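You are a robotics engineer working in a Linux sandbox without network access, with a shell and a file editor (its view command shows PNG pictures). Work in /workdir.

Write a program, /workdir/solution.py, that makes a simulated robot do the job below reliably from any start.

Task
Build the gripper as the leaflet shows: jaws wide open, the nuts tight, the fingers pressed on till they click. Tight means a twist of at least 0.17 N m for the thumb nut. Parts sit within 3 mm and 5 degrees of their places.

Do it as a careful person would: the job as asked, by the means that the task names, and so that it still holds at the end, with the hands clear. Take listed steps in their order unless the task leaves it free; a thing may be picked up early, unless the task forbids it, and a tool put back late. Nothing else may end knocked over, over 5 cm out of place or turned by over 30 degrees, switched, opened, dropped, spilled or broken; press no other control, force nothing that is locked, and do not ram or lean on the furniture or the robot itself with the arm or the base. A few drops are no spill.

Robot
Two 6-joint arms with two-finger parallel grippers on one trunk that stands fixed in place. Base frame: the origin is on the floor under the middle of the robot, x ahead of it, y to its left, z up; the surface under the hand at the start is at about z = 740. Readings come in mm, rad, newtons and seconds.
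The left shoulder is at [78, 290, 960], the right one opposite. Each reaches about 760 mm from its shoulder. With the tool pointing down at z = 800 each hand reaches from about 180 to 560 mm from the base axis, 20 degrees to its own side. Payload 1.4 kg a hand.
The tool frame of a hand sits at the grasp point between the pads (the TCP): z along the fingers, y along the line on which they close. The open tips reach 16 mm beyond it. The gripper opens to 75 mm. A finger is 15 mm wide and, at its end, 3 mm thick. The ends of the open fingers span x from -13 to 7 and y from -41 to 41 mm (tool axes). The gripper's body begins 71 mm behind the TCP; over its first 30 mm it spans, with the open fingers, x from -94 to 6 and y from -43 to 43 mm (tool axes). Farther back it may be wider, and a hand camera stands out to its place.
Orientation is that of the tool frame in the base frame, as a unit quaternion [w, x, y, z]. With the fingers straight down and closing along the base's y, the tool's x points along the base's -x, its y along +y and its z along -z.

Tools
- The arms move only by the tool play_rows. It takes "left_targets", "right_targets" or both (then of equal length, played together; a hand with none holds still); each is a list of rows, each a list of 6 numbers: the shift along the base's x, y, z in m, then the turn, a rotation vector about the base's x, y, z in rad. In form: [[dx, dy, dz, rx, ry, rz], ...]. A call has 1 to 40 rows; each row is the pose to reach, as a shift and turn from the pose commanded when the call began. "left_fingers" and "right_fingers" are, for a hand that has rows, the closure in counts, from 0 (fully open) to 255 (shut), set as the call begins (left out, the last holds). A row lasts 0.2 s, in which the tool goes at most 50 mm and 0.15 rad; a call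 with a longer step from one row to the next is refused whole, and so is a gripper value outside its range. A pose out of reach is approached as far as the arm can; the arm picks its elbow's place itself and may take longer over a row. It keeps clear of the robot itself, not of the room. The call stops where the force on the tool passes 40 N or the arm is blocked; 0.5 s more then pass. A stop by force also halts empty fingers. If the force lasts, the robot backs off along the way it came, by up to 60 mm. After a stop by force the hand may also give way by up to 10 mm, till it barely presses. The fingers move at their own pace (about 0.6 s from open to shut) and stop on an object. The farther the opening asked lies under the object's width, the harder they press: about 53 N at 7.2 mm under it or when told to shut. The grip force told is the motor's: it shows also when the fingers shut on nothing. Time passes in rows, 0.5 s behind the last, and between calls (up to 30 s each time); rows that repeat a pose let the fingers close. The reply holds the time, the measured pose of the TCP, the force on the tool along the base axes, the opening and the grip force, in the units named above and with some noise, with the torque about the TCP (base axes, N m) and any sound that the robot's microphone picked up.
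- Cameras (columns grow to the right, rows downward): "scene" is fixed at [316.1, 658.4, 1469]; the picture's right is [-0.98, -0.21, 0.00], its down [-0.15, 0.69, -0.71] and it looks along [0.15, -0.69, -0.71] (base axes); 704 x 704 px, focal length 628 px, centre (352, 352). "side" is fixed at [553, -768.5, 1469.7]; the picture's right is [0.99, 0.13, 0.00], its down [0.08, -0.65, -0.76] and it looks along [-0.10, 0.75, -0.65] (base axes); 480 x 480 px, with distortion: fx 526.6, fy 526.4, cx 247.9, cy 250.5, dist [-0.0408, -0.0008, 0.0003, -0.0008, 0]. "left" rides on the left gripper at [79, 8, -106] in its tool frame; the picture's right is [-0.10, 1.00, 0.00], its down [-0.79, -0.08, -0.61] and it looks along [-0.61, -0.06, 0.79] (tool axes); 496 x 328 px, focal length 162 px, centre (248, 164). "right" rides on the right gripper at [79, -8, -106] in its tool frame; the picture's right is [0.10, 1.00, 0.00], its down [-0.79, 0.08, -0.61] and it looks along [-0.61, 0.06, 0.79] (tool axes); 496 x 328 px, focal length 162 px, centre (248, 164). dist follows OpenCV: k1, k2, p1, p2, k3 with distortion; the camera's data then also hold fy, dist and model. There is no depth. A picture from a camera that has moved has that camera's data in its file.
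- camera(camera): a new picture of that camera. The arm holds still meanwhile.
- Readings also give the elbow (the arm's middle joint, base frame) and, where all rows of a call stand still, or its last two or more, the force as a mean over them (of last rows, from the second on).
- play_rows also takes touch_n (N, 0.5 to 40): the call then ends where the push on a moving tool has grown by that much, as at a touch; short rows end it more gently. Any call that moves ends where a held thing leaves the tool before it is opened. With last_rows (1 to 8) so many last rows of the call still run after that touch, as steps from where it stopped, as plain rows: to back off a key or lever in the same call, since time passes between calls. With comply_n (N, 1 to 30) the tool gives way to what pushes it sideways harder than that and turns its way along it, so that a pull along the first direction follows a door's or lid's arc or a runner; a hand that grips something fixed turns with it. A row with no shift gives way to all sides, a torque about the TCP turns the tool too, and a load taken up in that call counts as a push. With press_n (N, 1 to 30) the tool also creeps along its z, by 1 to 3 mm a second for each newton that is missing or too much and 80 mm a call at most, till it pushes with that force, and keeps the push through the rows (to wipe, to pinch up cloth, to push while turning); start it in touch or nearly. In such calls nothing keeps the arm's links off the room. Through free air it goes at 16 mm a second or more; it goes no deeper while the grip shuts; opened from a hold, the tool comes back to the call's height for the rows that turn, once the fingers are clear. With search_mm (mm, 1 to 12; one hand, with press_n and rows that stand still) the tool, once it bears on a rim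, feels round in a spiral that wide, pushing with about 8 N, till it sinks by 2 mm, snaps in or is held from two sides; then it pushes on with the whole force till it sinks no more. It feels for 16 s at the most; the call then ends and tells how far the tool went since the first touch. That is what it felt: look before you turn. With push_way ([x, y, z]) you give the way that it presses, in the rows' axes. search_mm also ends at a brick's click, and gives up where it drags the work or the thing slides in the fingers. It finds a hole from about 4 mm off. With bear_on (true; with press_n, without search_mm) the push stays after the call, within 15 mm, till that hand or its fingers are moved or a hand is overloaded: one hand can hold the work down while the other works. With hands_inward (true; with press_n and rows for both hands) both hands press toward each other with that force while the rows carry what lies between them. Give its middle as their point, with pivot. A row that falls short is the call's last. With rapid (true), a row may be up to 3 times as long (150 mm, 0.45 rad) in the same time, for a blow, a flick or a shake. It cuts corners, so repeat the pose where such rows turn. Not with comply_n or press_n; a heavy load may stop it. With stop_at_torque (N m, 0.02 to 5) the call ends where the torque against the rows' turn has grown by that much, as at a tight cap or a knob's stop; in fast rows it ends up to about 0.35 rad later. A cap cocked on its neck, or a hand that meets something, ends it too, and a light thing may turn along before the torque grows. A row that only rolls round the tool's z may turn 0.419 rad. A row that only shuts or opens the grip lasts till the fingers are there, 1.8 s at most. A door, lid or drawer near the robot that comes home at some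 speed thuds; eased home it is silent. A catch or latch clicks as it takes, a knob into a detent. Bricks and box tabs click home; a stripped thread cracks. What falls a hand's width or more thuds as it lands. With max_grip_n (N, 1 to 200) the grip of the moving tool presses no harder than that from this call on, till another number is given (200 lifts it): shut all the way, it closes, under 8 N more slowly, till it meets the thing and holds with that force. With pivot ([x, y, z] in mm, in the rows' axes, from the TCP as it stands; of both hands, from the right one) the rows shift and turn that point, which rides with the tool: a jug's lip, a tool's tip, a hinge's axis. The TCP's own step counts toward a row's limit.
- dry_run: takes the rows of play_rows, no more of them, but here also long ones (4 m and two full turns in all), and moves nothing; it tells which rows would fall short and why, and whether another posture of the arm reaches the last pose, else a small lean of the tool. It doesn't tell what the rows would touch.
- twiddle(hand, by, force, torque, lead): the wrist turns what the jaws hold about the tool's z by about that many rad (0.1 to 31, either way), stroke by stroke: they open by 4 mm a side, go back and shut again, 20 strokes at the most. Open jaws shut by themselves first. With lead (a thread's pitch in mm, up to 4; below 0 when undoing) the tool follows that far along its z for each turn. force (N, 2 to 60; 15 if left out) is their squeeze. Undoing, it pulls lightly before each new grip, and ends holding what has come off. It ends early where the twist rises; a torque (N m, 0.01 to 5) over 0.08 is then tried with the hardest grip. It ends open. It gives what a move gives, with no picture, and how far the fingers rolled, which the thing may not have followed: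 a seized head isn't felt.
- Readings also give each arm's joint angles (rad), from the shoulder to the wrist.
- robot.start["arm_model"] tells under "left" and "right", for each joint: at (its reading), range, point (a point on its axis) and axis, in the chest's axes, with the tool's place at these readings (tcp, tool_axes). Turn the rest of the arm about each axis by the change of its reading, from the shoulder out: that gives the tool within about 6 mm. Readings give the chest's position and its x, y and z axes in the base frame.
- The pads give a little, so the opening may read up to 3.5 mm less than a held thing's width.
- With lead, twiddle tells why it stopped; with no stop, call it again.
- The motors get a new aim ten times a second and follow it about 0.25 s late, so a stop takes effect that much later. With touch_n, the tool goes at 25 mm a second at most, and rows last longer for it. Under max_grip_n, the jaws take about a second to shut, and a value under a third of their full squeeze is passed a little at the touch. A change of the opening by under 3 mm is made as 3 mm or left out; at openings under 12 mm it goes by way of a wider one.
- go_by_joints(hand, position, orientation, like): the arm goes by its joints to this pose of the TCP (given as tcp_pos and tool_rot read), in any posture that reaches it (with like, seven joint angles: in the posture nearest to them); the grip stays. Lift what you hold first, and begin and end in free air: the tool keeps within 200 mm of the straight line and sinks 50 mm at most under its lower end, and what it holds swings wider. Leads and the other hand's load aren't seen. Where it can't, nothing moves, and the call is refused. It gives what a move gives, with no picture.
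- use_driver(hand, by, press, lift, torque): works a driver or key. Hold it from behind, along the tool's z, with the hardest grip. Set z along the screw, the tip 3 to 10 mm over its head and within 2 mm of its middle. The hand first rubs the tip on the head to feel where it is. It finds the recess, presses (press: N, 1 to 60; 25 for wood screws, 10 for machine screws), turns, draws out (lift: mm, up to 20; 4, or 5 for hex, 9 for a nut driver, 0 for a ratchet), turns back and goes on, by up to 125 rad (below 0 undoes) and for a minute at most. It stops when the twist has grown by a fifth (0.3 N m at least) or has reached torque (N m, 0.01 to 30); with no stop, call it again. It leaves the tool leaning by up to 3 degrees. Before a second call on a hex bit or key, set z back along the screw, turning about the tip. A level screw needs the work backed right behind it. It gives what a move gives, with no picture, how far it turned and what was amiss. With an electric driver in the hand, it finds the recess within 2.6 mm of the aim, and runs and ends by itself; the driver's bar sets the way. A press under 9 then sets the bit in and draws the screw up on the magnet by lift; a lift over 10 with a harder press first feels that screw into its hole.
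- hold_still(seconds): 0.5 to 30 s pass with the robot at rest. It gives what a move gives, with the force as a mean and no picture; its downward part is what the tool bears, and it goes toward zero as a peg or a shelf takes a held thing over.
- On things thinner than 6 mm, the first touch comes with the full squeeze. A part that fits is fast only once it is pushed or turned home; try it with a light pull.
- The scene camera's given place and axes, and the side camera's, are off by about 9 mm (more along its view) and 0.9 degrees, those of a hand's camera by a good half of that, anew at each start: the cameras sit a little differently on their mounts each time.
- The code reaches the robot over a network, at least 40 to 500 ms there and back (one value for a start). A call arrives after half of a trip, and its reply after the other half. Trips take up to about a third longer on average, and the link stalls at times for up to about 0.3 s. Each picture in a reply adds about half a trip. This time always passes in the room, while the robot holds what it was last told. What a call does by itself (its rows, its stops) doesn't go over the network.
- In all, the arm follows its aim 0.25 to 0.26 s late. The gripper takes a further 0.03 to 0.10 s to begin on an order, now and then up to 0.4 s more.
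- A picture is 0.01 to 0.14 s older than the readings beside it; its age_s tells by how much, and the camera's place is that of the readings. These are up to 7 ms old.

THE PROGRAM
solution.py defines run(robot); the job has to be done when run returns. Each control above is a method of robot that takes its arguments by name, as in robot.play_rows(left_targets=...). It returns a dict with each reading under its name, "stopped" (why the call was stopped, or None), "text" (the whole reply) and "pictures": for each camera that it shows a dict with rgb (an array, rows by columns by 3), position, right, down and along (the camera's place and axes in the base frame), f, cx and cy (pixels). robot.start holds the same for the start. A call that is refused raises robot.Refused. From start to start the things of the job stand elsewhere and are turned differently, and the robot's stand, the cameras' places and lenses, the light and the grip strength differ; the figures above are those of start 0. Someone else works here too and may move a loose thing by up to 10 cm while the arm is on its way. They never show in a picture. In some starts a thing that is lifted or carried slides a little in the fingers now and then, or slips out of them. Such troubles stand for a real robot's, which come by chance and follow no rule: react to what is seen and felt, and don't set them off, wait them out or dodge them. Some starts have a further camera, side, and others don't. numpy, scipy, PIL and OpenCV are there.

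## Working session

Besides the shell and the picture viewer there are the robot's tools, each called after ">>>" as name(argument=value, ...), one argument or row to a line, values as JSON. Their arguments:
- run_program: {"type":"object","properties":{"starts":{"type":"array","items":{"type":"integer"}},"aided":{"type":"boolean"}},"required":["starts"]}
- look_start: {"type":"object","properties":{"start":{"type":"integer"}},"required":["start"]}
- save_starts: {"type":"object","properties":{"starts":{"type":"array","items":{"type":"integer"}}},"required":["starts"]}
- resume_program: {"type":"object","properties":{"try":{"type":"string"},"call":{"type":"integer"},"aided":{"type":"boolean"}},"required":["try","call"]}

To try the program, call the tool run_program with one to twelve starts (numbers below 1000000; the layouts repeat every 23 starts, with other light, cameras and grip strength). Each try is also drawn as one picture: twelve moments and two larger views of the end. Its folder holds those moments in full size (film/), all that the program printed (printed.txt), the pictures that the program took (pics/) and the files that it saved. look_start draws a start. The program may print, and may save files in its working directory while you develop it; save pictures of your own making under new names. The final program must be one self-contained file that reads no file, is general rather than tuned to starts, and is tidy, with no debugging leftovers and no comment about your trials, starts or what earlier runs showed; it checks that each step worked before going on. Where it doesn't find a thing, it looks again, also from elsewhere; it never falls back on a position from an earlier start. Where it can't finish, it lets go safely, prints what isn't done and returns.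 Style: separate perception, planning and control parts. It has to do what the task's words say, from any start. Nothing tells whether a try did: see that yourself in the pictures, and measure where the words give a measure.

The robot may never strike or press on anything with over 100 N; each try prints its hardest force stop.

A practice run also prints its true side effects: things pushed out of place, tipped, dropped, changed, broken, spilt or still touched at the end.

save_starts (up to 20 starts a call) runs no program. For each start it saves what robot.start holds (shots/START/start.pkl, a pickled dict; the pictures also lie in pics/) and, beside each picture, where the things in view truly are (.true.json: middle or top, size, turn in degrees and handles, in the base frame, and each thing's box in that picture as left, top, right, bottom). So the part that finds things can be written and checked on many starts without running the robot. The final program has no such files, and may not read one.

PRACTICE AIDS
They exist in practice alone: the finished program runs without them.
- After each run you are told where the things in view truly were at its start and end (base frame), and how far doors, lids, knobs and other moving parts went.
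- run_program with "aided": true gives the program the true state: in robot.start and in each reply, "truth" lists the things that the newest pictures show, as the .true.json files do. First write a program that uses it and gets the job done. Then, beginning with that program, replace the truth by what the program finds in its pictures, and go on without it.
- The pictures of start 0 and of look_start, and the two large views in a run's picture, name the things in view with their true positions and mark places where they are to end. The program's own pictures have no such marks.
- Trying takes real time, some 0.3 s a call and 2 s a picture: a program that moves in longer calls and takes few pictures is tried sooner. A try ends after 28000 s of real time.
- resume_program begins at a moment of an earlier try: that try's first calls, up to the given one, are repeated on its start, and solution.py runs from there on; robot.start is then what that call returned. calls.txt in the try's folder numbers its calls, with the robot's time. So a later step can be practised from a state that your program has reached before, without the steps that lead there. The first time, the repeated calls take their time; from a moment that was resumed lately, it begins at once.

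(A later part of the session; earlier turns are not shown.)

```bash
cd /workdir && wc -l src/*.py && cat src/60_arm.py
```

```text
    96 src/10_geometry.py
   169 src/20_shape.py
   142 src/30_parts.py
    71 src/35_kinematics.py
   241 src/40_vision.py
   220 src/45_detect.py
   310 src/50_world.py
   302 src/55_plan.py
   173 src/60_arm.py
   287 src/70_skills.py
   287 src/75_fitting.py
   236 src/80_job.py
  2534 total
# ======================================================================================
# Control, part 1: one arm with soft, sticky joints, its hand and its camera.
# ======================================================================================

FRICTION = np.array([6, 25, 13, 13, 11, 12]) / 1000
SAG = np.array([0, 4, 3.5, 0, 0, 0]) / 1000
BACKLASH = np.array([2.5, 0, 0, 0, 2.5, 0]) / 1000
STIFFNESS = np.array([80, 80, 80, 12, 10, 10]) * 1000.0
RUN_UP = np.array([-18, 0, 0, 0, 36, -24]) / 1000
RUN_UP_HEIGHT = 24.0
WIDEST = 75.0


class Arm:
    """Poses that go in and out are true ones: `errors` holds the offsets of the joints and of the tool."""

    def __init__(self, robot, name):
        self.robot, self.name, self.side = robot, name, SIDES[name]
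        self.errors, self.direction, self.pushing = np.zeros(12), np.zeros(6), 0
        self.lead = {1: FRICTION - SAG, -1: -FRICTION - SAG}
        self.shunned = []  # tool poses at which a step has failed
        self.clicks, self.popped, self.weight = 0, False, 0.0
        self.read(robot.start)
        self.mount = inverse(self.tool()) @ camera_pose(robot.start["pictures"][name])
        self.command, self.in_step, self.partner = self.tool(), False, None

    def read(self, reply):
        angles, side = reply[self.name + "_joint angles"], self.side
        rounded = np.array([-side * angles[0], angles[1], angles[3], angles[4], side * (angles[5] - math.pi / 2), -side * angles[6]])
        miss = reply[self.name + "_tcp_pos"] - forward(side, rounded)[:3, 3]
        self.joints = rounded + np.linalg.lstsq(jacobian(side, rounded)[:3], miss, rcond=0.05)[0]
        self.opening = reply[self.name + "_grip_width"]
        self.force = np.array(reply.get(self.name + "_mean force", reply[self.name + "_ft_force"]))
        self.torque = np.array(reply[self.name + "_ft_torque"])
        self.stopped = reply.get("stopped")
        for sound in str(reply.get("heard", "")).split(","):
            clicked = "snap" in sound or "click" in sound
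            self.clicks, self.popped = self.clicks + clicked, "pop" in sound or self.popped and not clicked
        self.fell_short = "out of reach" in reply.get("text", "")

    def tool(self, errors=None):
        errors = self.errors if errors is None else errors
        return forward(self.side, self.joints + errors[:6] - BACKLASH * self.direction) @ twist(errors[6:])

    def solve(self, tools):
        return backward(self.side, tools @ inverse(twist(self.errors[6:]))) - self.errors[:6]

    def place_of(self, joints):
        return forward(self.side, joints + self.errors[:6]) @ twist(self.errors[6:])

    def picture(self):
        tool = self.tool()
        picture = Picture(self.robot.camera(camera=self.name)["pictures"][self.name], tool @ self.mount, self)
        picture.hand = hand_bodies(self.side, self.opening, tool)
        return picture

    def deflection(self, joints, force, torque=(0, 0, 0)):
        """How far the joints' commands must lead for the tool to exert a force in N and a torque in N m."""
        return jacobian(self.side, joints).T @ np.r_[force, 1000 * np.asarray(torque)] / STIFFNESS

    def neutral(self):
        """The command under which the arm, with the weight that it carries, stays where it is."""
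        return forward(self.side, self.joints - SAG + self.deflection(self.joints, self.weight * UP))

    def guess_command(self):
        """After a call that moved the command by itself: infer it from the motors' load."""
        self.command, self.in_step = forward(self.side, self.joints - self.deflection(self.joints, self.force, self.torque)), False

    def get_in_step(self):
        """In free air: give an absolute command, so that the command is known exactly again."""
        if not self.in_step:
            here = self.neutral()
            x, y, z, w = Rotation.from_matrix(here[:3, :3]).as_quat().tolist()
            try:
                self.read(self.robot.go_by_joints(hand=self.name, position=here[:3, 3].tolist(), orientation=[w, x, y, z]))
                self.command, self.in_step = here, True
            except self.robot.Refused:
                self.guess_command()

    def play(self, poses, opening=None, **options):
        """Send commanded poses as rows. Tells whether all of them were played."""
        rows, last, pace = [], self.command, 3 if options.get("rapid") else 1
        for goal in poses:
            step = displacement(last, goal)
            count = 1 + int(max(norm(step[:3]) / 48, norm(step[3:]) / 0.145) / pace)
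            rows, last = rows + [blend(last, goal, (i + 1) / count) for i in range(count)], goal
        if opening is not None:
            options[self.name + "_fingers"] = int(np.clip(round(255 * (1 - opening / WIDEST)), 0, 255))
        for first in range(0, len(rows), 40):
            chunk = rows[first:first + 40]
            options[self.name + "_targets"] = [(displacement(self.command, row) / (1000, 1000, 1000, 1, 1, 1)).tolist() for row in chunk]
            self.read(self.robot.play_rows(**options))
            self.command = chunk[-1]
            if self.stopped:
                self.command = forward(self.side, self.joints)
                self.in_step = self.partner.in_step = False
                return False
            if self.fell_short:
                self.guess_command()
                return False
        return True

    def follow(self, path, opening=None, pushes=None, **options):
        """Move the joints through a path, one row each; the commands lead by the friction and by the `pushes` in N."""
        last, lead, poses = self.resting(), -SAG, []
        for joints, push in zip(path, pushes or [0] * len(path)):
            moving = np.abs(joints - last) > 5e-4
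            self.direction = np.where(moving, np.sign(joints - last), self.direction)
            lead = np.where(moving, np.where(self.direction > 0, self.lead[1], self.lead[-1]), lead)
            poses.append(forward(self.side, joints + BACKLASH * self.direction + lead + self.deflection(joints, (self.weight - push) * UP)))
            last = joints
        done = self.play(poses, opening, **options)
        self.pushing = pushes[-1] if pushes and done else 0
        return done

    def line(self, target, start=None, step=35.0):
        """The joint path of a straight move."""
        start = self.tool() if start is None else start
        way = displacement(start, target)
        count = 1 + int(max(norm(way[:3]) / step, norm(way[3:]) / 0.11))
        return self.reachable([blend(start, target, (i + 1) / count) for i in range(count)])

    def reachable(self, tools):
        path = self.solve(np.array(tools))
        return [joints for joints, room in zip(path, leeway(path + self.errors[:6])) if room > -0.1]

    def descent(self, target, clear, beyond=0.0):
        """A joint path down onto a pose. All joints have a run-up, and from the height `clear` on it is straight."""
        heights = np.r_[np.linspace(clear + RUN_UP_HEIGHT, clear, 5), np.linspace(clear, -beyond, 2 + int((clear + beyond) / 6))[1:]]
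        path = self.solve(np.array([raised(target, height) for height in heights]))
        path += RUN_UP * ramp(heights, clear, clear + RUN_UP_HEIGHT)[:, None]
        return list(path[~np.isnan(path).any(1)])

    def land(self, target, clear=0.0, beyond=0.0, lead_in=None, opening=None):
        """Come down on a pose in one steady move, which lets the joints slide rather than stick and slip."""
        path = self.descent(target, clear, beyond)
        if lead_in is None:
            lift = max(0, target[2, 3] + clear - self.tool()[2, 3])
            above = raised(self.tool(), lift)
            lead_in = self.line(above, step=12) * int(lift > 2) + self.line(self.place_of(path[0]), above)
        return self.follow(lead_in + path + path[-1:], opening)

    def learn_friction(self, target):
        """After a landing in free air: take part of each joint's miss into its lead."""
        miss = np.clip(self.resting() - self.solve(target), -0.008, 0.008)
        for sign in (1, -1):
            self.lead[sign] = self.lead[sign] - 0.25 * np.nan_to_num(miss) * (self.direction == sign)

    def overtravel(self):
        """How far to aim beyond a contact to be sure of a light push in spite of the shoulder's friction."""
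        slopes = jacobian(self.side, self.joints)[:3]
        stiffness = norm(np.linalg.solve(slopes / STIFFNESS @ slopes.T, UP))
        return min(0.02 * norm(apply(self.tool(), -TOOL_OFFSET) - shoulder(self.side)), 7 / stiffness)

    def resting(self):
        return self.joints - BACKLASH * self.direction

    def push(self, force, joints=None, opening=None, **options):
        """Change the downward push to `force` in steps of 4 N, with the joints aimed at one place."""
        pushes = list(np.linspace(self.pushing, force, 2 + int(abs(force - self.pushing) / 4))[1:]) + [force] * 2
        return self.follow([self.resting() if joints is None else joints] * len(pushes), opening, pushes, **options)

    def relax(self):
        """Bring the command back to where the arm rests; a sudden change would make the hand jump."""
        if self.pushing > 9:
            self.push(4)
        self.pushing = 0
        return self.play([blend(self.command, self.neutral(), share) for share in (0.25, 0.5, 0.75, 1)])

    def set_jaws(self, opening, **options):
        return self.play([self.command] * 3, opening, **options)
```

```bash
cd /workdir && cat src/80_job.py
```

```text
# ======================================================================================
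# The job: find the kit, bring the palm within reach, and follow the leaflet.
# ======================================================================================

PATIENCE = {"palm": 20, "wheel": 40, "pinion": 20, "rack": 30, "keeper": 30, "nut": 60, "finger": 36, "pad": 30, "jaws": 8}


class Builder(Fitter):
    def __init__(self, robot):
        super().__init__(robot)
        self.palm_known = self.palm_placed = False
        self.patience, self.vain_searches, self.in_hand_last = dict(PATIENCE), 0, None

    def get_ready(self):
        for arm in self.arms:
            self.park(arm)
            arm.mount = fit_mount(arm)

    def pictures(self, near=None, palm_too=False):
        """Ever more pictures of the table: of a likely place, by the scene camera, of the palm, and of all the rest."""
        if near is not None:
            yield from self.views_of(np.r_[near[:2], TABLE_Z + 10], 200)
        yield self.scene()
        if palm_too:
            yield from self.views_of(self.world.palm[:3, 3] + DECK * UP, 170)
        yield from self.sweep(near)

    def locate_palm(self):
        """Search for the palm, and calibrate both arms and the scene camera on it."""
        world = self.world
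        for picture in self.pictures():
            fit = find_palm(picture, world.assembly())
            log("find palm", fit.agreement, fit.samples, fit.pose[:3, 3])
            keep("findpalm", picture, None, [(PALM, fit.pose)])
            if fit.good(0.5, 60):
                world.calibration.move_palm(fit.pose)
                if self.calibrate_all():
                    return
        raise Trouble("the palm is not found")

    def calibrate_all(self):
        world = self.world
        arms = sorted(self.arms, key=lambda arm: norm(world.palm[:3, 3] - shoulder(arm.side)))
        self.palm_known = any([self.calibrate(arm, CALIBRATION_VIEWS) > 2 for arm in arms])
        if self.palm_known:
            picture = self.scene()
            fit = find_palm(picture, world.assembly(), near=world.palm)
            log("scene palm", fit.agreement, fit.samples, displacement(fit.pose, world.palm) * (1, 1, 1, 57, 57, 57))
            if fit.good(0.5, 60) and gap(fit.pose, world.palm) < 60:
                self.scene_correction = world.palm @ inverse(fit.pose) @ self.scene_correction
        return self.palm_known

    def look_for(self, kinds, near=None, perched_too=True):
        """Look over the table until all the parts of these kinds are known."""
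        world = self.world
        for picture in self.pictures(near, perched_too):
            if picture.arm and picture.usable(picture.project(world.palm[:3, 3]), 60) and norm((picture.camera - world.palm)[:3, 3]) < 260:
                world.see_palm(picture.arm, picture)
            world.see_loose(picture)
            for kind in kinds:
                if perched_too and picture.arm and world.known(kind) < COUNTS[kind]:
                    world.see_perched(picture, kind)
            keep("look", picture, picture.arm, world.bodies())
            if all(world.known(kind) >= COUNTS[kind] for kind in kinds):
                break
        else:
            self.vain_searches += 1
        log("inventory", {kind: sum(part.kind == kind for part in world.loose) for kind in COUNTS}, self.vain_searches)

    def carry(self, part, move):
        log("==", part.kind, move.arm.name, move.cost, "tilt", [round(math.degrees(math.acos(-0.99999 * (at @ move.grip.tool)[2, 2]))) for at in (move.start, move.goal)], move.grip.width, move.start[:3, 3], move.goal[:3, 3])
        self.in_hand_last = part
        self.take(part, move)
        self.rise(move.arm)

    def plan_aside(self, part, reserved=()):
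        places = resting_places(self.world.terrain(part, reserved=reserved), part.kind, {0, part.rest()[0]})
        return best_move(self.arms, self.terrain(part), part, Goals(places.reshape(-1, 4, 4))) if len(places) else None

    def move_aside(self, part, reserved=()):
        """Bring a part to a free spot."""
        move = self.plan_aside(part, reserved)
        if move is None:
            return self.free(part)
        self.carry(part, move)
        self.put_down(move.goal)

    def free(self, part):
        """For a part that no grip suits: drag it, or else take away a neighbour."""
        plan = plan_drag(self.arms, self.terrain(part), part)
        if plan:
            log("== drag", part.kind, plan.arm.name, part.middle(), plan.shift)
            self.in_hand_last = part
            return self.drag(part, plan)
        neighbours = [other for other in self.world.loose if other is not part and gap(other.pose, part.pose) < 120]
        for other in sorted(neighbours, key=lambda other: gap(other.pose, part.pose)):
            move = self.plan_aside(other, [(PALM, pose(part.middle() * (1, 1, 0) + UP * TABLE_Z))])
            if move:
                self.carry(other, move)
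                return self.put_down(move.goal)
        self.world.forget(part)
        raise Trouble(f"the {part.kind} cannot be reached")

    def place_palm(self):
        """One step towards having the palm where a hand can work straight down on all of it."""
        world = self.world
        if not self.palm_known:
            self.locate_palm()
            self.look_for(COUNTS, perched_too=False)
        palm = Part("palm", world.palm)
        for site, in_the_way in itertools.islice(sites(world), 200):
            if gap(site, palm.pose) < 1 or not world.open_places("pinion"):
                self.palm_placed = True
                return
            terrain = world.terrain(palm, *in_the_way)
            move = best_move(self.arms, terrain, palm, Goals([site, site @ HALF_TURN]))
            if move and in_the_way:
                return self.move_aside(in_the_way[0], [(PALM, site)])
            if move:
                self.carry(palm, move)
                self.put_down(move.goal)
                self.calibrate_all()
                return
        raise Trouble("the palm cannot be brought within reach")

    def advance(self, kind):
        """Bring one part of a kind to its place, or a move nearer to that."""
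        world = self.world
        for part in world.loose:
            if part.perched:
                return self.move_aside(part)
        for part in world.fitted:
            if not part.fast:
                return self.screw(part) if part.kind == "nut" else self.press_again(part)
        if not any(part.kind == kind for part in world.loose):
            return self.look_for([kind])
        parts = sorted((part for part in world.loose if part.kind == kind),
                       key=lambda part: (part.missed, part is not self.in_hand_last, reach_to(part.middle())))
        palm = world.palm
        for part in parts:
            move, final = plan_move(self.arms, self.terrain(part), part, [palm @ place for place in world.open_places(kind)])
            if move:
                self.carry(part, move)
                return self.insert(inverse(palm) @ move.goal) if final else self.put_down(move.goal)
        self.free(parts[0])

    def set_aside(self):
        """Leave the held part on a free spot of the table, upright if the grip allows."""
        load, kind, terrain = self.load, self.load.part.kind, self.terrain()
        places = resting_places(terrain, kind, range(1 if kind == "keeper" else len(RESTS[kind]))).reshape(-1, 4, 4)
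        costs = Goals(places, costs=5 * (1 - places[:, 2, 2])).leaving_costs(load.arm, terrain, kind, [load.grip()])
        if np.isfinite(costs.min()):
            return self.put_down(places[costs.argmin()])
        # No resting pose suits the way it hangs: it is let go just over the table, and looked for anew.
        spot = min(places[:, :3, 3], key=lambda spot: norm(spot[:2] - (440, 300 * load.arm.side)))
        tool = tool_at(load.arm.side, spot)
        tool = raised(tool, TABLE_Z - apply(tool, np.r_[load.points(), JAW_POINTS])[:, 2].min())
        self.hover(load.arm, raised(tool, 35))
        self.check(load.arm.land(tool, beyond=0.7 * load.arm.overtravel()), load.arm)
        self.let_go()
        self.world.lose(load.part, spot)

    def recover(self):
        """After a trouble: get the hands empty and clear."""
        world, load = self.world, self.load
        if load and (load.slipped_out() or load.part in world.fitted):
            self.load, load.arm.weight = None, 0
            if load.part not in world.fitted:
                world.lose(load.part, load.body()[1][:3, 3])
        for arm in self.arms:
            if arm.tool()[0, 3] > 200:
                arm.relax()
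                if not self.load:
                    arm.set_jaws(arm.opening + 9, max_grip_n=200)
                if arm.tool()[2, 3] < TABLE_Z + 120:
                    self.rise(arm)
        if self.load:
            self.set_aside()
        if world.missing.pop("palm", None) is not None or self.palm_misses > 1:
            self.palm_known, self.palm_placed, self.palm_misses = False, False, 0

    def to_do(self):
        """The steps of the leaflet that are not done yet, in their order."""
        fitted = self.world.fitted
        steps = ["palm"] * (not self.palm_placed)
        steps += [kind for kind, count in COUNTS.items() if sum(part.kind == kind and part.fast for part in fitted) < count]
        travels = [travel_of(rack.pose) for rack in self.world.on_palm("rack")]
        if "rack" not in steps and (np.mean(travels) < RACK_STOP - 1.7 or min(travels) < RACK_STOP - 2.4):
            steps.insert(0, "jaws")
        return steps

    def work(self):
        upset = False
        while self.to_do() and self.patience[self.to_do()[0]] and self.vain_searches < 5:
            step = self.to_do()[0]
            checkpoint(self)
            self.patience[step] -= 1
            try:
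                if upset:
                    self.recover()
                elif self.world.missing and self.palm_known:
                    kind, place = self.world.missing.popitem()
                    self.look_for([kind], place)
                elif step == "palm":
                    self.place_palm()
                elif step == "jaws":
                    self.widen()
                else:
                    self.advance(step)
                upset = False
            except Replan:
                log("REPLAN")
                upset = self.load is not None
            except Exception as trouble:  # whatever it is, the hands are emptied and the step is begun anew
                log("TROUBLE", "" if isinstance(trouble, Trouble) else traceback.format_exc()[-700:])
                print(f"Trouble with the {step}: {trouble}")
                upset = True
        self.finish()

    def finish(self):
        """Empty the hands, take them out of the way and tell how it stands."""
        for _ in range(4):
            try:
                self.recover()
                for arm in self.arms:
                    self.park(arm)
                break
            except Exception as trouble:
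                print(f"Trouble while letting go: {trouble!r}")
        print("Not done: " + ", ".join(self.to_do()) if self.to_do() else "The gripper is built.")


def run(robot):
    builder = Builder(robot)
    builder.get_ready()
    builder.work()
```

```bash
cd /workdir && cat src/70_skills.py
```

```text
# ======================================================================================
# Control, part 2: looking, picking, putting down and dragging.
# ======================================================================================

CALIBRATION_VIEWS = [(230, 0, 0, 0), (200, 0, 60, 0), (200, 0, -60, 0), (170, 30, 0, 20), (170, 30, 0, -20), (170, 0, 0, 0)]
SEARCH_PLACES = [(x, y) for x in (330, 480, 640) for y in (0, 220, -220, 440, -440)]
PAD_GIVE = 1.4
PALM_WEIGHT = 6.2  # N; the other parts weigh next to nothing


class Trouble(Exception):
    """A step did not work out; the table has to be looked at anew."""


class Replan(Exception):
    """A close look showed that the plan for a step does not fit."""


class Load:
    """A part in a hand, with its pose in the tool frame."""

    def __init__(self, arm, part, frame):
        self.arm, self.part, self.pose, self.width = arm, part, frame, arm.opening
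        self.has_slid = False
        self.entry = 0.0  # the height over its seat under which it has entered

    def body(self):
        return self.part.shape, self.arm.tool() @ self.pose

    def points(self):
        return apply(self.pose, self.part.shape.edges[::4, :3])

    def grip(self):
        return Grip(inverse(self.pose), self.width + PAD_GIVE, 0)

    def tool_for(self, frame):
        return frame @ inverse(self.pose)

    def slipped_out(self):
        return self.arm.opening < self.width - 3


class Handler:
    """Both arms, what they know of the table, and the part that one of them holds."""

    def __init__(self, robot):
        self.robot = robot
        self.arms = [Arm(robot, name) for name in SIDES]
        self.arms[0].partner, self.arms[1].partner = self.arms[::-1]
        self.world = World(self.arms)
        self.load, self.scene_correction, self.palm_misses = None, np.eye(4), 0

    def terrain(self, *without):
        return self.world.terrain(self.load.part) if self.load else self.world.terrain(*without)

    def check(self, done, arm):
        if arm.popped:
            arm.popped = False
            for finger in sorted(self.world.on_palm("finger"), key=lambda finger: gap(self.world.palm @ finger.pose, arm.tool()))[:1]:
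                finger.fast, finger.efforts = False, 0
                raise Trouble("a finger has come off its catch")
        if self.load and self.load.slipped_out():
            raise Trouble(f"the {self.load.part.kind} slipped out")
        if not done:
            raise Trouble(arm.stopped or "a pose was out of reach")

    def path_to(self, arm, goal):
        if arm.partner.tool()[0, 3] > 230:
            self.park(arm.partner)
        arm.get_in_step()
        return transit(arm, self.terrain(), goal, *([self.load.points()] if self.load else []))

    def travel(self, arm, tool, opening=None):
        path = self.path_to(arm, arm.solve(tool))
        self.check(arm.follow(path + path[-1:], opening), arm)

    def hover(self, arm, tool, opening=None):
        """Go to a pose in free air and land on it precisely."""
        path = arm.descent(tool, 0)
        if not path:
            raise Replan
        self.check(arm.land(tool, lead_in=self.path_to(arm, path[0]), opening=opening), arm)
        log("hover", displacement(tool, arm.tool()) * (1, 1, 1, 57, 57, 57))
        if arm.weight:
            return
        if norm(displacement(tool, arm.tool())[:3]) > 26:
            raise Trouble("the hand did not get where it was sent")
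        arm.learn_friction(tool)

    def rise(self, arm):
        self.check(arm.follow(arm.line(raised(arm.tool(), HOVER), step=20)), arm)

    def park(self, arm):
        for _ in range(3):
            if arm.tool()[0, 3] > 200:
                arm.get_in_step()
                arm.follow(transit(arm, self.terrain(), arm.solve(tool_at(arm.side, (170, 525 * arm.side, 950)))), WIDEST)

    def view(self, arm, point, *wishes):
        """A picture of a point by the arm's camera, or None if it has no viewpoint for that."""
        tool = viewpoint(arm, self.terrain(), point, *wishes)
        if tool is None:
            return None
        self.travel(arm, tool, WIDEST)
        return arm.picture()

    def scene(self):
        for arm in self.arms:
            self.park(arm)
        data = self.robot.camera(camera="scene")["pictures"]["scene"]
        picture = Picture(data, self.scene_correction @ camera_pose(data))
        leaflet = find_leaflet(picture)
        if leaflet is not None:
            self.world.leaflet = leaflet
        return picture

    def calibrate(self, arm, views):
        """Look at the palm from several sides. Tells how many of the pictures showed it."""
        seen = 0
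        for distance, *angles in views:
            picture = self.view(arm, self.world.palm[:3, 3] + DECK * UP, distance, *np.array(angles) * DEG)
            seen += picture is not None and self.world.see_palm(arm, picture) is not None
            keep("calib", picture, arm, self.world.bodies())
        log("errors", arm.name, seen, arm.errors * np.r_[[1000] * 6, 1, 1, 1, 57, 57, 57], self.world.calibration.state[:3])
        return seen

    def views_of(self, point, distance):
        """Pictures of a point from three sides."""
        arm = min(self.arms, key=lambda arm: norm(point - shoulder(arm.side)))
        return filter(None, (self.view(arm, point, distance, 0, roll) for roll in (0, 1.4, -1.4)))

    def sweep(self, near=None):
        """Pictures of the whole table by the hands' cameras, beginning near a place."""
        for place in sorted(SEARCH_PLACES, key=lambda place: -place[1] if near is None else norm(near[:2] - place)):
            picture = self.view(self.arms[int(place[1] < 0)], np.r_[place, TABLE_Z], 240)
            if picture is not None:
                yield picture

    def see_closely(self, arm, part):
        """The part's pose as the hand's camera shows it, and the camera's place. The neighbours are seen too."""
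        picture, expected = arm.picture(), part.pose
        if part.kind == "palm":
            return self.see_palm(arm, picture), picture.camera[:3, 3]
        if part in self.world.fitted:
            palm = self.see_palm(arm, picture)
            fit = self.world.see_fitted(picture, palm, part)
            if fit.share > 0.3 and fit.likeness < 0.15:
                self.world.lose(part, (palm @ part.pose)[:3, 3])
                raise Trouble(f"the {part.kind} is not at its place")
            return palm @ fit.pose, picture.camera[:3, 3]
        if part.perched and gap(part.pose, self.world.palm) < 130:
            self.world.see_palm(arm, picture, [(part.shape, part.pose)])
        fit = self.world.see_loose(picture)[part]
        keep("part", picture, arm, self.world.bodies())
        if fit is None:
            self.world.forget(part)
            if self.world.known(part.kind) < COUNTS[part.kind]:
                self.world.missing[part.kind] = expected[:3, 3]
            raise Replan
        log("part", part.kind, fit.agreement, fit.samples, fit.detail, displacement(expected, fit.pose) * (1, 1, 1, 57, 57, 57))
        return fit.pose, picture.camera[:3, 3]

    def see_palm(self, arm, picture):
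        palm = self.world.see_palm(arm, picture, [self.load.body()] if self.load else [])
        self.palm_misses = 0 if palm is not None else self.palm_misses + 1
        if palm is None:
            keep("nopalm", picture, arm, self.world.bodies())
            raise Trouble("the palm is not seen")
        return palm

    def see_load(self, picture):
        """Refine the pose of the part in the jaws; if it seems to have slid, search more widely. Tells whether it was seen well."""
        load, tool = self.load, self.load.arm.tool()
        pads, offset = tool @ pose(PAD_CENTRE), inverse(pose(PAD_CENTRE)) @ load.pose
        body, small = [(load.part.shape, offset)], load.part.kind in ("wheel", "pinion", "nut", "pad")
        fit = fit_pose(picture, body, pads, spread((1.2, 0.25, 0.4 if small else 1.5), (0.3, 1.0, 0.3)), reaches=(3, 2, 2))
        log("load", fit.agreement, fit.samples, fit.detail, untwist(inverse(pads) @ fit.pose) * (1, 1, 1, 57, 57, 57))
        if not fit.good(0.75):
            slid = find_slid(picture, body, pads, fit, small and not load.part.perched)
            change = untwist(inverse(pads) @ slid.pose)
            far = norm(change[:3]) > 4.5 or norm(change[3:]) > 4 * DEG
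            log("slid?", slid.agreement, slid.samples, change * (1, 1, 1, 57, 57, 57))
            if slid.good(max(0.75, fit.agreement + (0.22 if far else 0.1))):
                fit, load.has_slid = slid, load.has_slid or far
        if fit.good(0.7):
            load.pose = inverse(tool) @ fit.pose @ offset
        return fit.good(0.55)

    def surround(self, arm, part, grip, frame, eye):
        """Bring the open jaws around a part. Gives its pose: where the tips meet the table, that tells its depth better than the picture."""
        lowest = apply(frame @ grip.tool, JAW_POINTS)[:, 2].min() - frame[2, 3] + (part.pose[2, 3] - TABLE_Z if part in self.world.loose else np.inf)
        touches, drift = lowest < 2.5, np.zeros(3)
        for _ in range(4):
            target = frame @ grip.tool
            self.check(arm.land(shifted(target, -drift), clear=14, beyond=arm.overtravel() * touches, opening=grip.width + 14), arm)
            miss = displacement(target, arm.tool())[:3]
            drift += 0.6 * np.clip(miss, -3, 3) * (1, 1, not touches)
            if touches and abs(miss[2] + lowest) < 7:
                sight = apply(frame, part.shape.middle) - eye
                frame = shifted(frame, sight * (miss[2] + lowest) / sight[2])
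            off = target[:3, :3].T @ displacement(frame @ grip.tool, arm.tool())[:3]
            log("landed", miss, off, arm.force)
            if abs(off[1]) < 3 and norm(off[::2]) < 2.2:
                break
        if norm(off) > 7:
            raise Trouble(f"the jaws did not get around the {part.kind}")
        return frame

    def take(self, part, move):
        """Shut the jaws on a part."""
        arm, grip = move.arm, move.grip
        loose = part in self.world.loose
        if loose:
            part.pose = move.start
        arm.shunned.append(move.start @ grip.tool)
        self.hover(arm, raised(move.start @ grip.tool, HOVER), WIDEST)
        frame, eye = self.see_closely(arm, part)
        if part.kind == "palm" and frame[:3, 0] @ move.start[:3, 0] < 0:
            frame = frame @ HALF_TURN
        if gap(frame, move.start) > 25 or loose and np.isinf(grip_costs(arm, self.terrain(part), [part.pose], [grip], 12, TABLE_TILT, 1 + 2 * part.perched)):
            arm.shunned.pop()
            raise Replan
        frame = self.surround(arm, part, grip, frame, eye)
        offset = untwist(inverse(frame @ grip.tool) @ arm.tool()) * (1, 0, 1, 0, 1, 0)
        arm.set_jaws(0, max_grip_n=200)
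        log("closed", arm.opening, grip.width)
        if abs(arm.opening + PAD_GIVE - grip.width) > 3 + 3 * part.perched:
            if loose:
                self.world.lose(part, part.middle())
            raise Trouble(f"the jaws did not shut on the {part.kind} as they should")
        arm.shunned.pop()
        self.load = Load(arm, part, inverse(grip.tool @ twist(offset)))
        if part.kind == "palm":
            arm.weight = arm.pushing = PALM_WEIGHT
            self.check(arm.push(0), arm)
        if loose:
            self.world.loose.remove(part)

    def let_go(self):
        load, self.load = self.load, None
        load.arm.weight = 0
        load.arm.relax()
        load.arm.set_jaws(load.width + 9)
        self.rise(load.arm)

    def put_down(self, goal):
        load, arm, part = self.load, self.load.arm, self.load.part
        self.hover(arm, raised(load.tool_for(goal), 35))
        picture = arm.picture()
        if part.kind != "palm" and self.see_load(picture):
            self.world.see_loose(picture, [load.body()])
        keep("load", picture, arm, self.world.bodies() + [load.body()])
        if self.terrain().clearance(goal[None], part.shape.edges[:, :3], 6)[0] < -2:
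            raise Trouble("the spot is not free")
        target = load.tool_for(goal)
        if load.has_slid and not np.isfinite(grip_costs(arm, self.terrain(), [goal], [load.grip()], 6, TABLE_TILT, 2.5)):
            load.has_slid = False
            raise Trouble(f"the {part.kind} has slid in the jaws")
        self.check(arm.land(target, beyond=0.7 * arm.overtravel()), arm)
        log("put", displacement(goal, load.body()[1]) * (1, 1, 1, 57, 57, 57), arm.force)
        part.lay(pose(load.body()[1][:3, 3], goal[:3, :3]))
        if part.kind == "palm":
            self.world.calibration.move_palm(part.pose)
        else:
            self.world.loose.append(part)
        self.let_go()

    def drag(self, part, plan):
        """Draw a part that no grip reaches towards the robot, with the shut jaws lightly pressed down behind or on it."""
        arm, expected = plan.arm, part.pose
        self.hover(arm, raised(plan.tool, 45), 36)
        frame, _ = self.see_closely(arm, part)
        plan = plan_drag([arm], self.terrain(part), part)
        if plan is None or gap(frame, expected) > 25:
            raise Replan
        self.hover(arm, raised(plan.tool, 25), 0)
        self.check(arm.land(plan.tool, clear=10, beyond=0.7 * arm.overtravel()), arm)
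        log("hook", displacement(plan.tool, arm.tool()) * (1, 1, 1, 57, 57, 57), arm.force)
        path = arm.line(shifted(plan.tool, plan.shift), plan.tool, step=4)
        self.check(arm.follow(path, pushes=[3] * len(path)), arm)
        log("dragged", displacement(shifted(plan.tool, plan.shift), arm.tool()) * (1, 1, 1, 57, 57, 57), arm.force)
        part.pose = shifted(part.pose, 0.85 * plan.shift)
        self.check(arm.follow(arm.line(raised(shifted(arm.tool(), -0.1 * plan.shift), 20), step=10)), arm)
        self.hover(arm, raised(arm.tool(), 30), WIDEST)
        self.see_closely(arm, part)
```

```bash
cd /workdir && cat src/75_fitting.py
```

```text
# ======================================================================================
# Control, part 3: fitting parts to the palm.
# ======================================================================================

# Heights over its seat at which a part rests if it is not in line, below which it has entered, and at which it is clear of everything.
ENTRY = {"wheel": (11.8, 8.3, 31), "pinion": (13.5, 10, 20), "rack": (12, 8.5, 30), "keeper": (15.6, 12, 25),
         "nut": (9.0, 8.1, 16), "finger": (14.9, 11.4, 20), "pad": (22.2, 21.6, 28)}
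DITHER = [(0, 0, 0), (1.1, 0, 0), (-1.1, 0, 0), (0, 1.1, 0), (0, -1.1, 0), (1.9, 0, 0), (-1.9, 0, 0), (0, 1.9, 0), (0, -1.9, 0)]
PECKS = 10
HARDEST_PUSH, HAND_GIVE = 31.0, 0.2  # N, and mm per N by which the hand is higher than it reads
STROKE, THREAD_PITCH, THREAD_LENGTH, NUT_GAPE = 1.8, 1.0, 5.5, 31.0
NUT_TWIST, WRIST_FRICTION = 0.27, 0.065  # N m; the task asks for 0.17


class Fitter(Handler):
    def aim(self, place):
        """Look at the held part and its place. Gives the palm's pose and the place as it suits the parts around it."""
        world, load = self.world, self.load
        picture = load.arm.picture()
        palm = self.see_palm(load.arm, picture)
        self.see_load(picture)
        keep("both", picture, load.arm, world.bodies() + [load.body()], seen=palm)
        kind = load.part.kind
        if kind == "rack":
            mate = (world.on_palm("rack") or world.on_palm("pinion"))[0]
            found = world.see_fitted(picture, palm, mate, [load.body()]).pose
            x = travel_of(found) if mate.kind == "rack" else 6.3 + wrap(2.7 - 15 * wrap(heading(found[:, 0]), 30 * DEG), TOOTH_PITCH)
            log("rack x", x)
            place = pose((min(x, RACK_STOP - 0.7) * np.sign(place[1, 3]), *place[1:3, 3]), place[:3, :3])
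        elif kind in BEARERS:
            bearer, offset = BEARERS[kind]
            host = min(world.on_palm(bearer), key=lambda part: gap(part.pose @ offset, place))
            on_host = min((offset @ turn for turn in SYMMETRIES[kind]), key=lambda at: norm((host.pose @ at - place)[:3, :3]))
            world.see_racks(picture, palm, [load.body()])
            fit = world.see_fitted(picture, palm, host, [load.body()], search=False)
            place = (fit.pose if fit.good(0.3) else host.pose) @ on_host
        return palm, place

    def height_over(self, seat):
        return (inverse(seat) @ self.load.body()[1])[2, 3]

    def pecks(self, place):
        """Come down on the place again and again, aiming anew after each miss. Yields the place and its seat when the held part may have entered."""
        load, arm = self.load, self.load.arm
        kind = load.part.kind
        rim, load.entry, clear = ENTRY[kind]
        self.hover(arm, raised(load.tool_for(self.world.palm @ place), clear + 14))
        palm, place = self.aim(place)
        if load.has_slid:
            raise Trouble(f"the {kind} has slid in the jaws")
        radial = rot_z(heading(arm.tool()[:3, 3] - shoulder(arm.side)))
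        dithers = itertools.cycle(np.array(DITHER) @ radial.T)
        drift, dither = -0.7 * radial[:, 0], next(dithers)
        for _ in range(PECKS):
            target = load.tool_for(raised(shifted(palm @ place, dither), rim))
            self.check(arm.land(shifted(target, -drift), clear - rim, beyond=arm.overtravel()), arm)
            drift += 0.5 * np.clip(displacement(target, arm.tool())[:3], -3, 3) * (1, 1, 0)
            log("peck", displacement(place, inverse(palm) @ load.body()[1]) * (1, 1, 1, 57, 57, 57), arm.force, drift @ radial)
            if self.height_over(palm @ place) > rim - 6:
                palm, place = self.aim(place)
                log("seen", displacement(place, inverse(palm) @ load.body()[1]) * (1, 1, 1, 57, 57, 57))
            seat = palm @ place
            entered = self.height_over(seat) < load.entry
            on_rim = self.to_rim(seat, rim) * (not entered)
            centred = gap(shifted(seat, dither + on_rim), load.body()[1]) < 0.9
            if entered or centred and kind == "pad":
                yield place, seat
                on_rim = self.to_rim(seat, rim) * (kind != "nut")
            elif kind == "nut":  # it sinks so little into its mouth that the picture's error of depth counts
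                load.entry = max(load.entry, ENTRY[kind][1] + min(on_rim[2], 1.2))
            palm = shifted(palm, on_rim)
            if centred:
                dither = next(dithers)

    def to_rim(self, seat, rim):
        """On the rim the held part's height is known, and that tells the depth which the picture leaves in doubt. Gives the seat's shift."""
        arm, excess = self.load.arm, self.height_over(seat) - rim
        sight = seat[:3, 3] + UP * rim - apply(arm.tool(), arm.mount[:3, 3])
        return sight / sight[2] * (excess - np.clip(0.4 * excess, -0.7, 0.7)) * (-4 < excess < 6)

    def lower(self, seat, push):
        """Bring the held part straight down to its seat with a push of so many N. Tells how far above it ends."""
        arm = self.load.arm
        path = arm.line(raised(arm.tool(), -np.clip(self.height_over(seat), 0, 12)), step=5)
        pushes = list(np.linspace(arm.pushing or 4, push, len(path) + 1)) + [push]
        self.check(arm.follow(path + path[-1:] * 2, pushes=pushes), arm)
        log("lowered", push, displacement(seat, self.load.body()[1]) * (1, 1, 1, 57, 57, 57), arm.force)
        return self.height_over(seat)

    def settle(self, place, seat):
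        """With the held part at the mouth of its place: get it so far on that it stays. Tells whether that worked."""
        load, arm, kind = self.load, self.load.arm, self.load.part.kind
        if kind != "nut":
            deep = ENTRY[kind][0] - 7.5 if kind in BEARERS else 2.5
            return any(self.lower(seat, push) < deep for push in ((6,) if kind == "pad" else (6, 11)))
        start = arm.tool()
        self.check(self.turn(arm, load.body()[1][:3, 3], start, STROKE - arm.joints[5], 6), arm)
        seat = self.aim(place)[0] @ place
        log("first turn", displacement(seat, load.body()[1]) * (1, 1, 1, 57, 57, 57), arm.force, arm.torque)
        if gap(seat, load.body()[1]) < 3 and self.height_over(seat) < load.entry - 0.3:
            return True
        self.rise(arm)
        self.hover(arm, raised(start, 30))
        return False

    def insert(self, place):
        """Fit the held part at a place in the palm's frame."""
        load, arm, part = self.load, self.load.arm, self.load.part
        if part.kind == "nut":
            copies = np.array([place @ turn for turn in SYMMETRIES["nut"]])
            place = copies[np.nanargmin(np.abs(arm.solve(load.tool_for(self.world.palm @ copies))[:, 5] + STROKE - 0.3))]
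        arm.clicks = 0
        for place, seat in self.pecks(place):
            if self.settle(place, seat):
                break
        else:
            arm.shunned.append(arm.tool())
            part.efforts += 1
            if part.kind in ("nut", "pad") and part.efforts % (1 if part.kind in self.world.strayed else 2) == 0:
                load.pose = load.pose @ flipped(part.kind)
            raise Trouble(f"the {part.kind} did not enter")
        part.pose, part.efforts = raised(place, THREAD_LENGTH * (part.kind == "nut")), 0
        self.world.fitted.append(part)
        if part.kind in BEARERS:
            self.press_home(seat)
        elif part.kind == "rack" and not self.world.open_places("rack"):
            self.push_out()
        self.let_go()
        self.verify(arm, part)

    def press_home(self, seat):
        """Push the held finger down until it clicks, or the held pad until it sinks no more."""
        arm, part, heights = self.load.arm, self.load.part, [np.inf] * 2
        part.efforts += 1
        joints = arm.solve(raised(arm.tool(), -max(self.height_over(seat), 0)))
        for push in range(12, 50, 4):
            home = arm.clicks if part.kind == "finger" else heights[-1] < 2 and heights[-3] - heights[-1] < 1 and arm.force[2] > 18
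            if home or arm.force[2] > HARDEST_PUSH or gap(seat, self.load.body()[1]) > 9 or not arm.push(push, joints):
                break
            heights.append(self.height_over(seat) + HAND_GIVE * arm.force[2])
            log("press", push, displacement(seat, self.load.body()[1]) * (1, 1, 1, 57, 57, 57), arm.force, heights[-1], arm.clicks)
        down = min(heights) < 2.5
        part.fast = down if part.kind == "pad" else arm.clicks > 0 or down and part.efforts > 2
        if part.fast:
            self.push_out(seat)

    def plan_take(self, part, steepest):
        """How to shut the jaws on a part that is on the palm, or None."""
        now = self.world.palm @ part.pose
        move = best_move(self.arms, self.terrain(part), Part(part.kind, now), Goals([now], steepest))
        return move and Move(move.cost, move.arm, Grip(inverse(now) @ move.start @ move.grip.tool, move.grip.width, 0), now)

    def press_again(self, part):
        move = self.plan_take(part, FITTING_TILT[part.kind])
        if move is None:
            raise Trouble(f"the {part.kind} on the palm cannot be gripped")
        self.take(part, move)
        bearer, offset = BEARERS[part.kind]
        part.pose = min((host.pose @ offset for host in self.world.on_palm(bearer)), key=lambda place: gap(place, part.pose))
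        move.arm.clicks = 0
        self.lower(self.world.palm @ part.pose, 6)
        self.press_home(self.world.palm @ part.pose)
        self.let_go()
        self.verify(move.arm, part)

    def push_out(self, seat=None):
        """With the jaws on a rack or on what it bears: slide it to its stop. `seat` is where the held part was when last seen."""
        arm, world = self.load.arm, self.world
        rack = world.rack_of(self.load.part)
        outwards = world.palm[:3, 0] * np.sign(rack.pose[1, 3])
        arm.relax()
        travel = travel_of(rack.pose) + (0 if seat is None else outwards @ (self.load.body()[1] - seat)[:3, 3])
        log("push out", travel)
        if travel < RACK_STOP - 1 or not world.open_places(self.load.part.kind):
            path = arm.line(shifted(arm.tool(), outwards * (RACK_STOP + 1.5 - travel)), step=1.5)
            self.check(arm.follow(path + path[-1:]), arm)
            for each in world.on_palm("rack"):
                world.slide_rack(each, RACK_STOP - 0.3)

    def widen(self):
        """Open the built gripper's jaws by sliding a rack, or what it bears, to its stop."""
        world = self.world
        moves = {part: move for part in world.fitted if part.fast and world.rack_of(part) and (move := self.plan_take(part, FITTING_TILT["wheel"]))}
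        if not moves:
            raise Trouble("no grip reaches the racks")
        handle = min(moves, key=lambda part: moves[part].cost + 2 * travel_of(world.rack_of(part).pose) + 2 * (part.kind == "pad"))
        self.take(handle, moves[handle])
        self.push_out()
        self.let_go()
        self.verify(moves[handle].arm, handle)

    def inspect(self, arm, picture, part):
        """The fit of a part on the palm. The picture also tells how far out the racks are."""
        world, palm = self.world, self.see_palm(arm, picture)
        world.see_racks(picture, palm)
        keep("verify", picture, arm, world.bodies(), seen=palm)
        return world.see_fitted(picture, palm, part, slack=3)

    def verify(self, arm, part):
        """With the hand above a part that was fitted: see that it sits at its place, if need be from another side too."""
        def amiss(fit):
            return fit.share > 0.3 and (fit.likeness < 0.3 or not fit.good(0.45 if part.kind == "nut" else 0.6, 0))

        arm.set_jaws(WIDEST)
        fit = self.inspect(arm, arm.picture(), part)
        if amiss(fit):
            picture = self.view(arm, apply(self.world.palm @ part.pose, part.shape.middle), 170, 0, -math.copysign(1.2, arm.joints[5]))
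            fit = self.inspect(arm, picture, part) if picture else fit
        if amiss(fit) and (fit.likeness < 0.3 or part.kind not in ("nut", *BEARERS)):
            self.world.lose(part, (self.world.palm @ part.pose)[:3, 3])
            raise Trouble(f"the {part.kind} is not at its place")
        if part.kind == "pad" and part.efforts < 4 and fit.pose[2, 3] - part.pose[2, 3] > 2.2:
            part.pose, part.fast = fit.pose, False

    def turn(self, arm, centre, start, angle, push, **options):
        """Turn the tool from `start` clockwise about the vertical through `centre`."""
        shares = np.linspace(0, 1, 2 + int(abs(angle) / (0.25 if options.get("rapid") else 0.135)))[1:]
        path = arm.reachable([pose(centre, rot_z(-angle * share)) @ pose(-centre) @ start for share in shares])
        return arm.follow(path + path[-1:], pushes=[push] * (len(path) + 1), **options)

    def over_nut(self, arm, nut, roll):
        """The tool pose at which the tips of the jaws hold a nut by the upper part of its rim."""
        return tool_at(arm.side, (self.world.palm @ nut.pose)[:3, 3] + UP * (JAW_TIP[2] + 7), 0, roll) @ pose((1, 0, 0))

    def leave_nut(self, arm):
        if arm.pushing > 9:
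            arm.push(4)
        arm.follow([arm.resting()] * 2, NUT_GAPE, max_grip_n=200)
        arm.get_in_step()

    def regrip(self, arm, nut, roll, squeeze, push):
        """Open the jaws around a nut, roll back, shut them and press down. Gives the tool's pose."""
        start, centre = self.over_nut(arm, nut, roll), (self.world.palm @ nut.pose)[:3, 3]
        angle = wrap(heading(self.over_nut(arm, nut, 0)[:, 0]) - heading(arm.tool()[:, 0])) - roll
        if arm.opening < NUT_GAPE - 4:
            self.leave_nut(arm)
        if abs(angle) > 0.1:
            self.check(self.turn(arm, centre, self.over_nut(arm, nut, roll + angle), -angle, 0, rapid=True), arm)
        log("back", displacement(start, arm.tool()) * (1, 1, 1, 57, 57, 57))
        self.check(arm.follow([arm.solve(start)] * 8, 0, [0] * 4 + [push / 2] + [push] * 3, max_grip_n=squeeze), arm)
        missed_before, nut.missed = nut.missed, abs(arm.opening + PAD_GIVE - 2 * nut.shape.high[0]) > 3
        if nut.missed:
            if missed_before:
                self.world.lose(nut, centre)
            raise Trouble("the jaws did not shut on the nut")
        return start

    def tighten(self, arm, nut, push):
        """Turn a nut on in small steps. Tells whether it then resisted with the twist that is wanted."""
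        start, centre, twists = self.regrip(arm, nut, -1.0, 200, push), (self.world.palm @ nut.pose)[:3, 3], [0.0] * 8
        for angle in np.arange(0.08, 2.0, 0.08):
            self.check(self.turn(arm, centre, pose(centre, rot_z(0.08 - angle)) @ pose(-centre) @ start, 0.08, push), arm)
            twists.append(arm.torque[2] - WRIST_FRICTION)
            now, before = np.mean(twists[-2:]), np.mean(twists[-8:-4])
            # A twist that is high but rises no more means that the palm turns along.
            if now > NUT_TWIST or before > 0.12 and np.mean(twists[-4:]) < before + 0.01:
                break
        log("twists", np.array(twists[8:]), displacement(start, arm.tool())[:3], arm.force)
        return now > NUT_TWIST

    def screw(self, nut):
        """Run a nut down its stud, a few strokes between two looks, and tighten it when it meets the keeper."""
        world, seat = self.world, PLACES["nut"][0][2, 3]
        arm = min(self.arms, key=lambda arm: norm((world.palm @ nut.pose)[:2, 3] - shoulder(arm.side)[:2]))
        self.hover(arm, raised(self.over_nut(arm, nut, -STROKE), 25), WIDEST)
        fit = self.inspect(arm, arm.picture(), nut)
        if fit.share > 0.3 and fit.likeness < 0.3 or nut.efforts > 17 and fit.good(0.6) and fit.pose[2, 3] > seat + 2.5:
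            world.lose(nut, (world.palm @ nut.pose)[:3, 3])
            raise Trouble("the nut is not on its thread")
        self.check(arm.land(self.over_nut(arm, nut, -STROKE), clear=12, opening=NUT_GAPE), arm)
        for _ in range(6):
            nut.efforts += 1
            start = self.regrip(arm, nut, -STROKE, 25, 7)
            free = self.turn(arm, (world.palm @ nut.pose)[:3, 3], start, 2 * STROKE, 7, stop_at_torque=0.15)
            log("stroke", nut.pose[2, 3], displacement(start, arm.tool())[:3], arm.force, arm.torque, arm.opening)
            nut.pose[2, 3] = max(seat, nut.pose[2, 3] - THREAD_PITCH * STROKE / math.pi)
            if not free:
                nut.trials += 1
                nut.fast = self.tighten(arm, nut, min(9 + 3 * nut.trials, 21))
                break
        self.leave_nut(arm)
        self.rise(arm)
        if nut.fast:
            nut.pose[2, 3] = seat
            self.verify(arm, nut)
```

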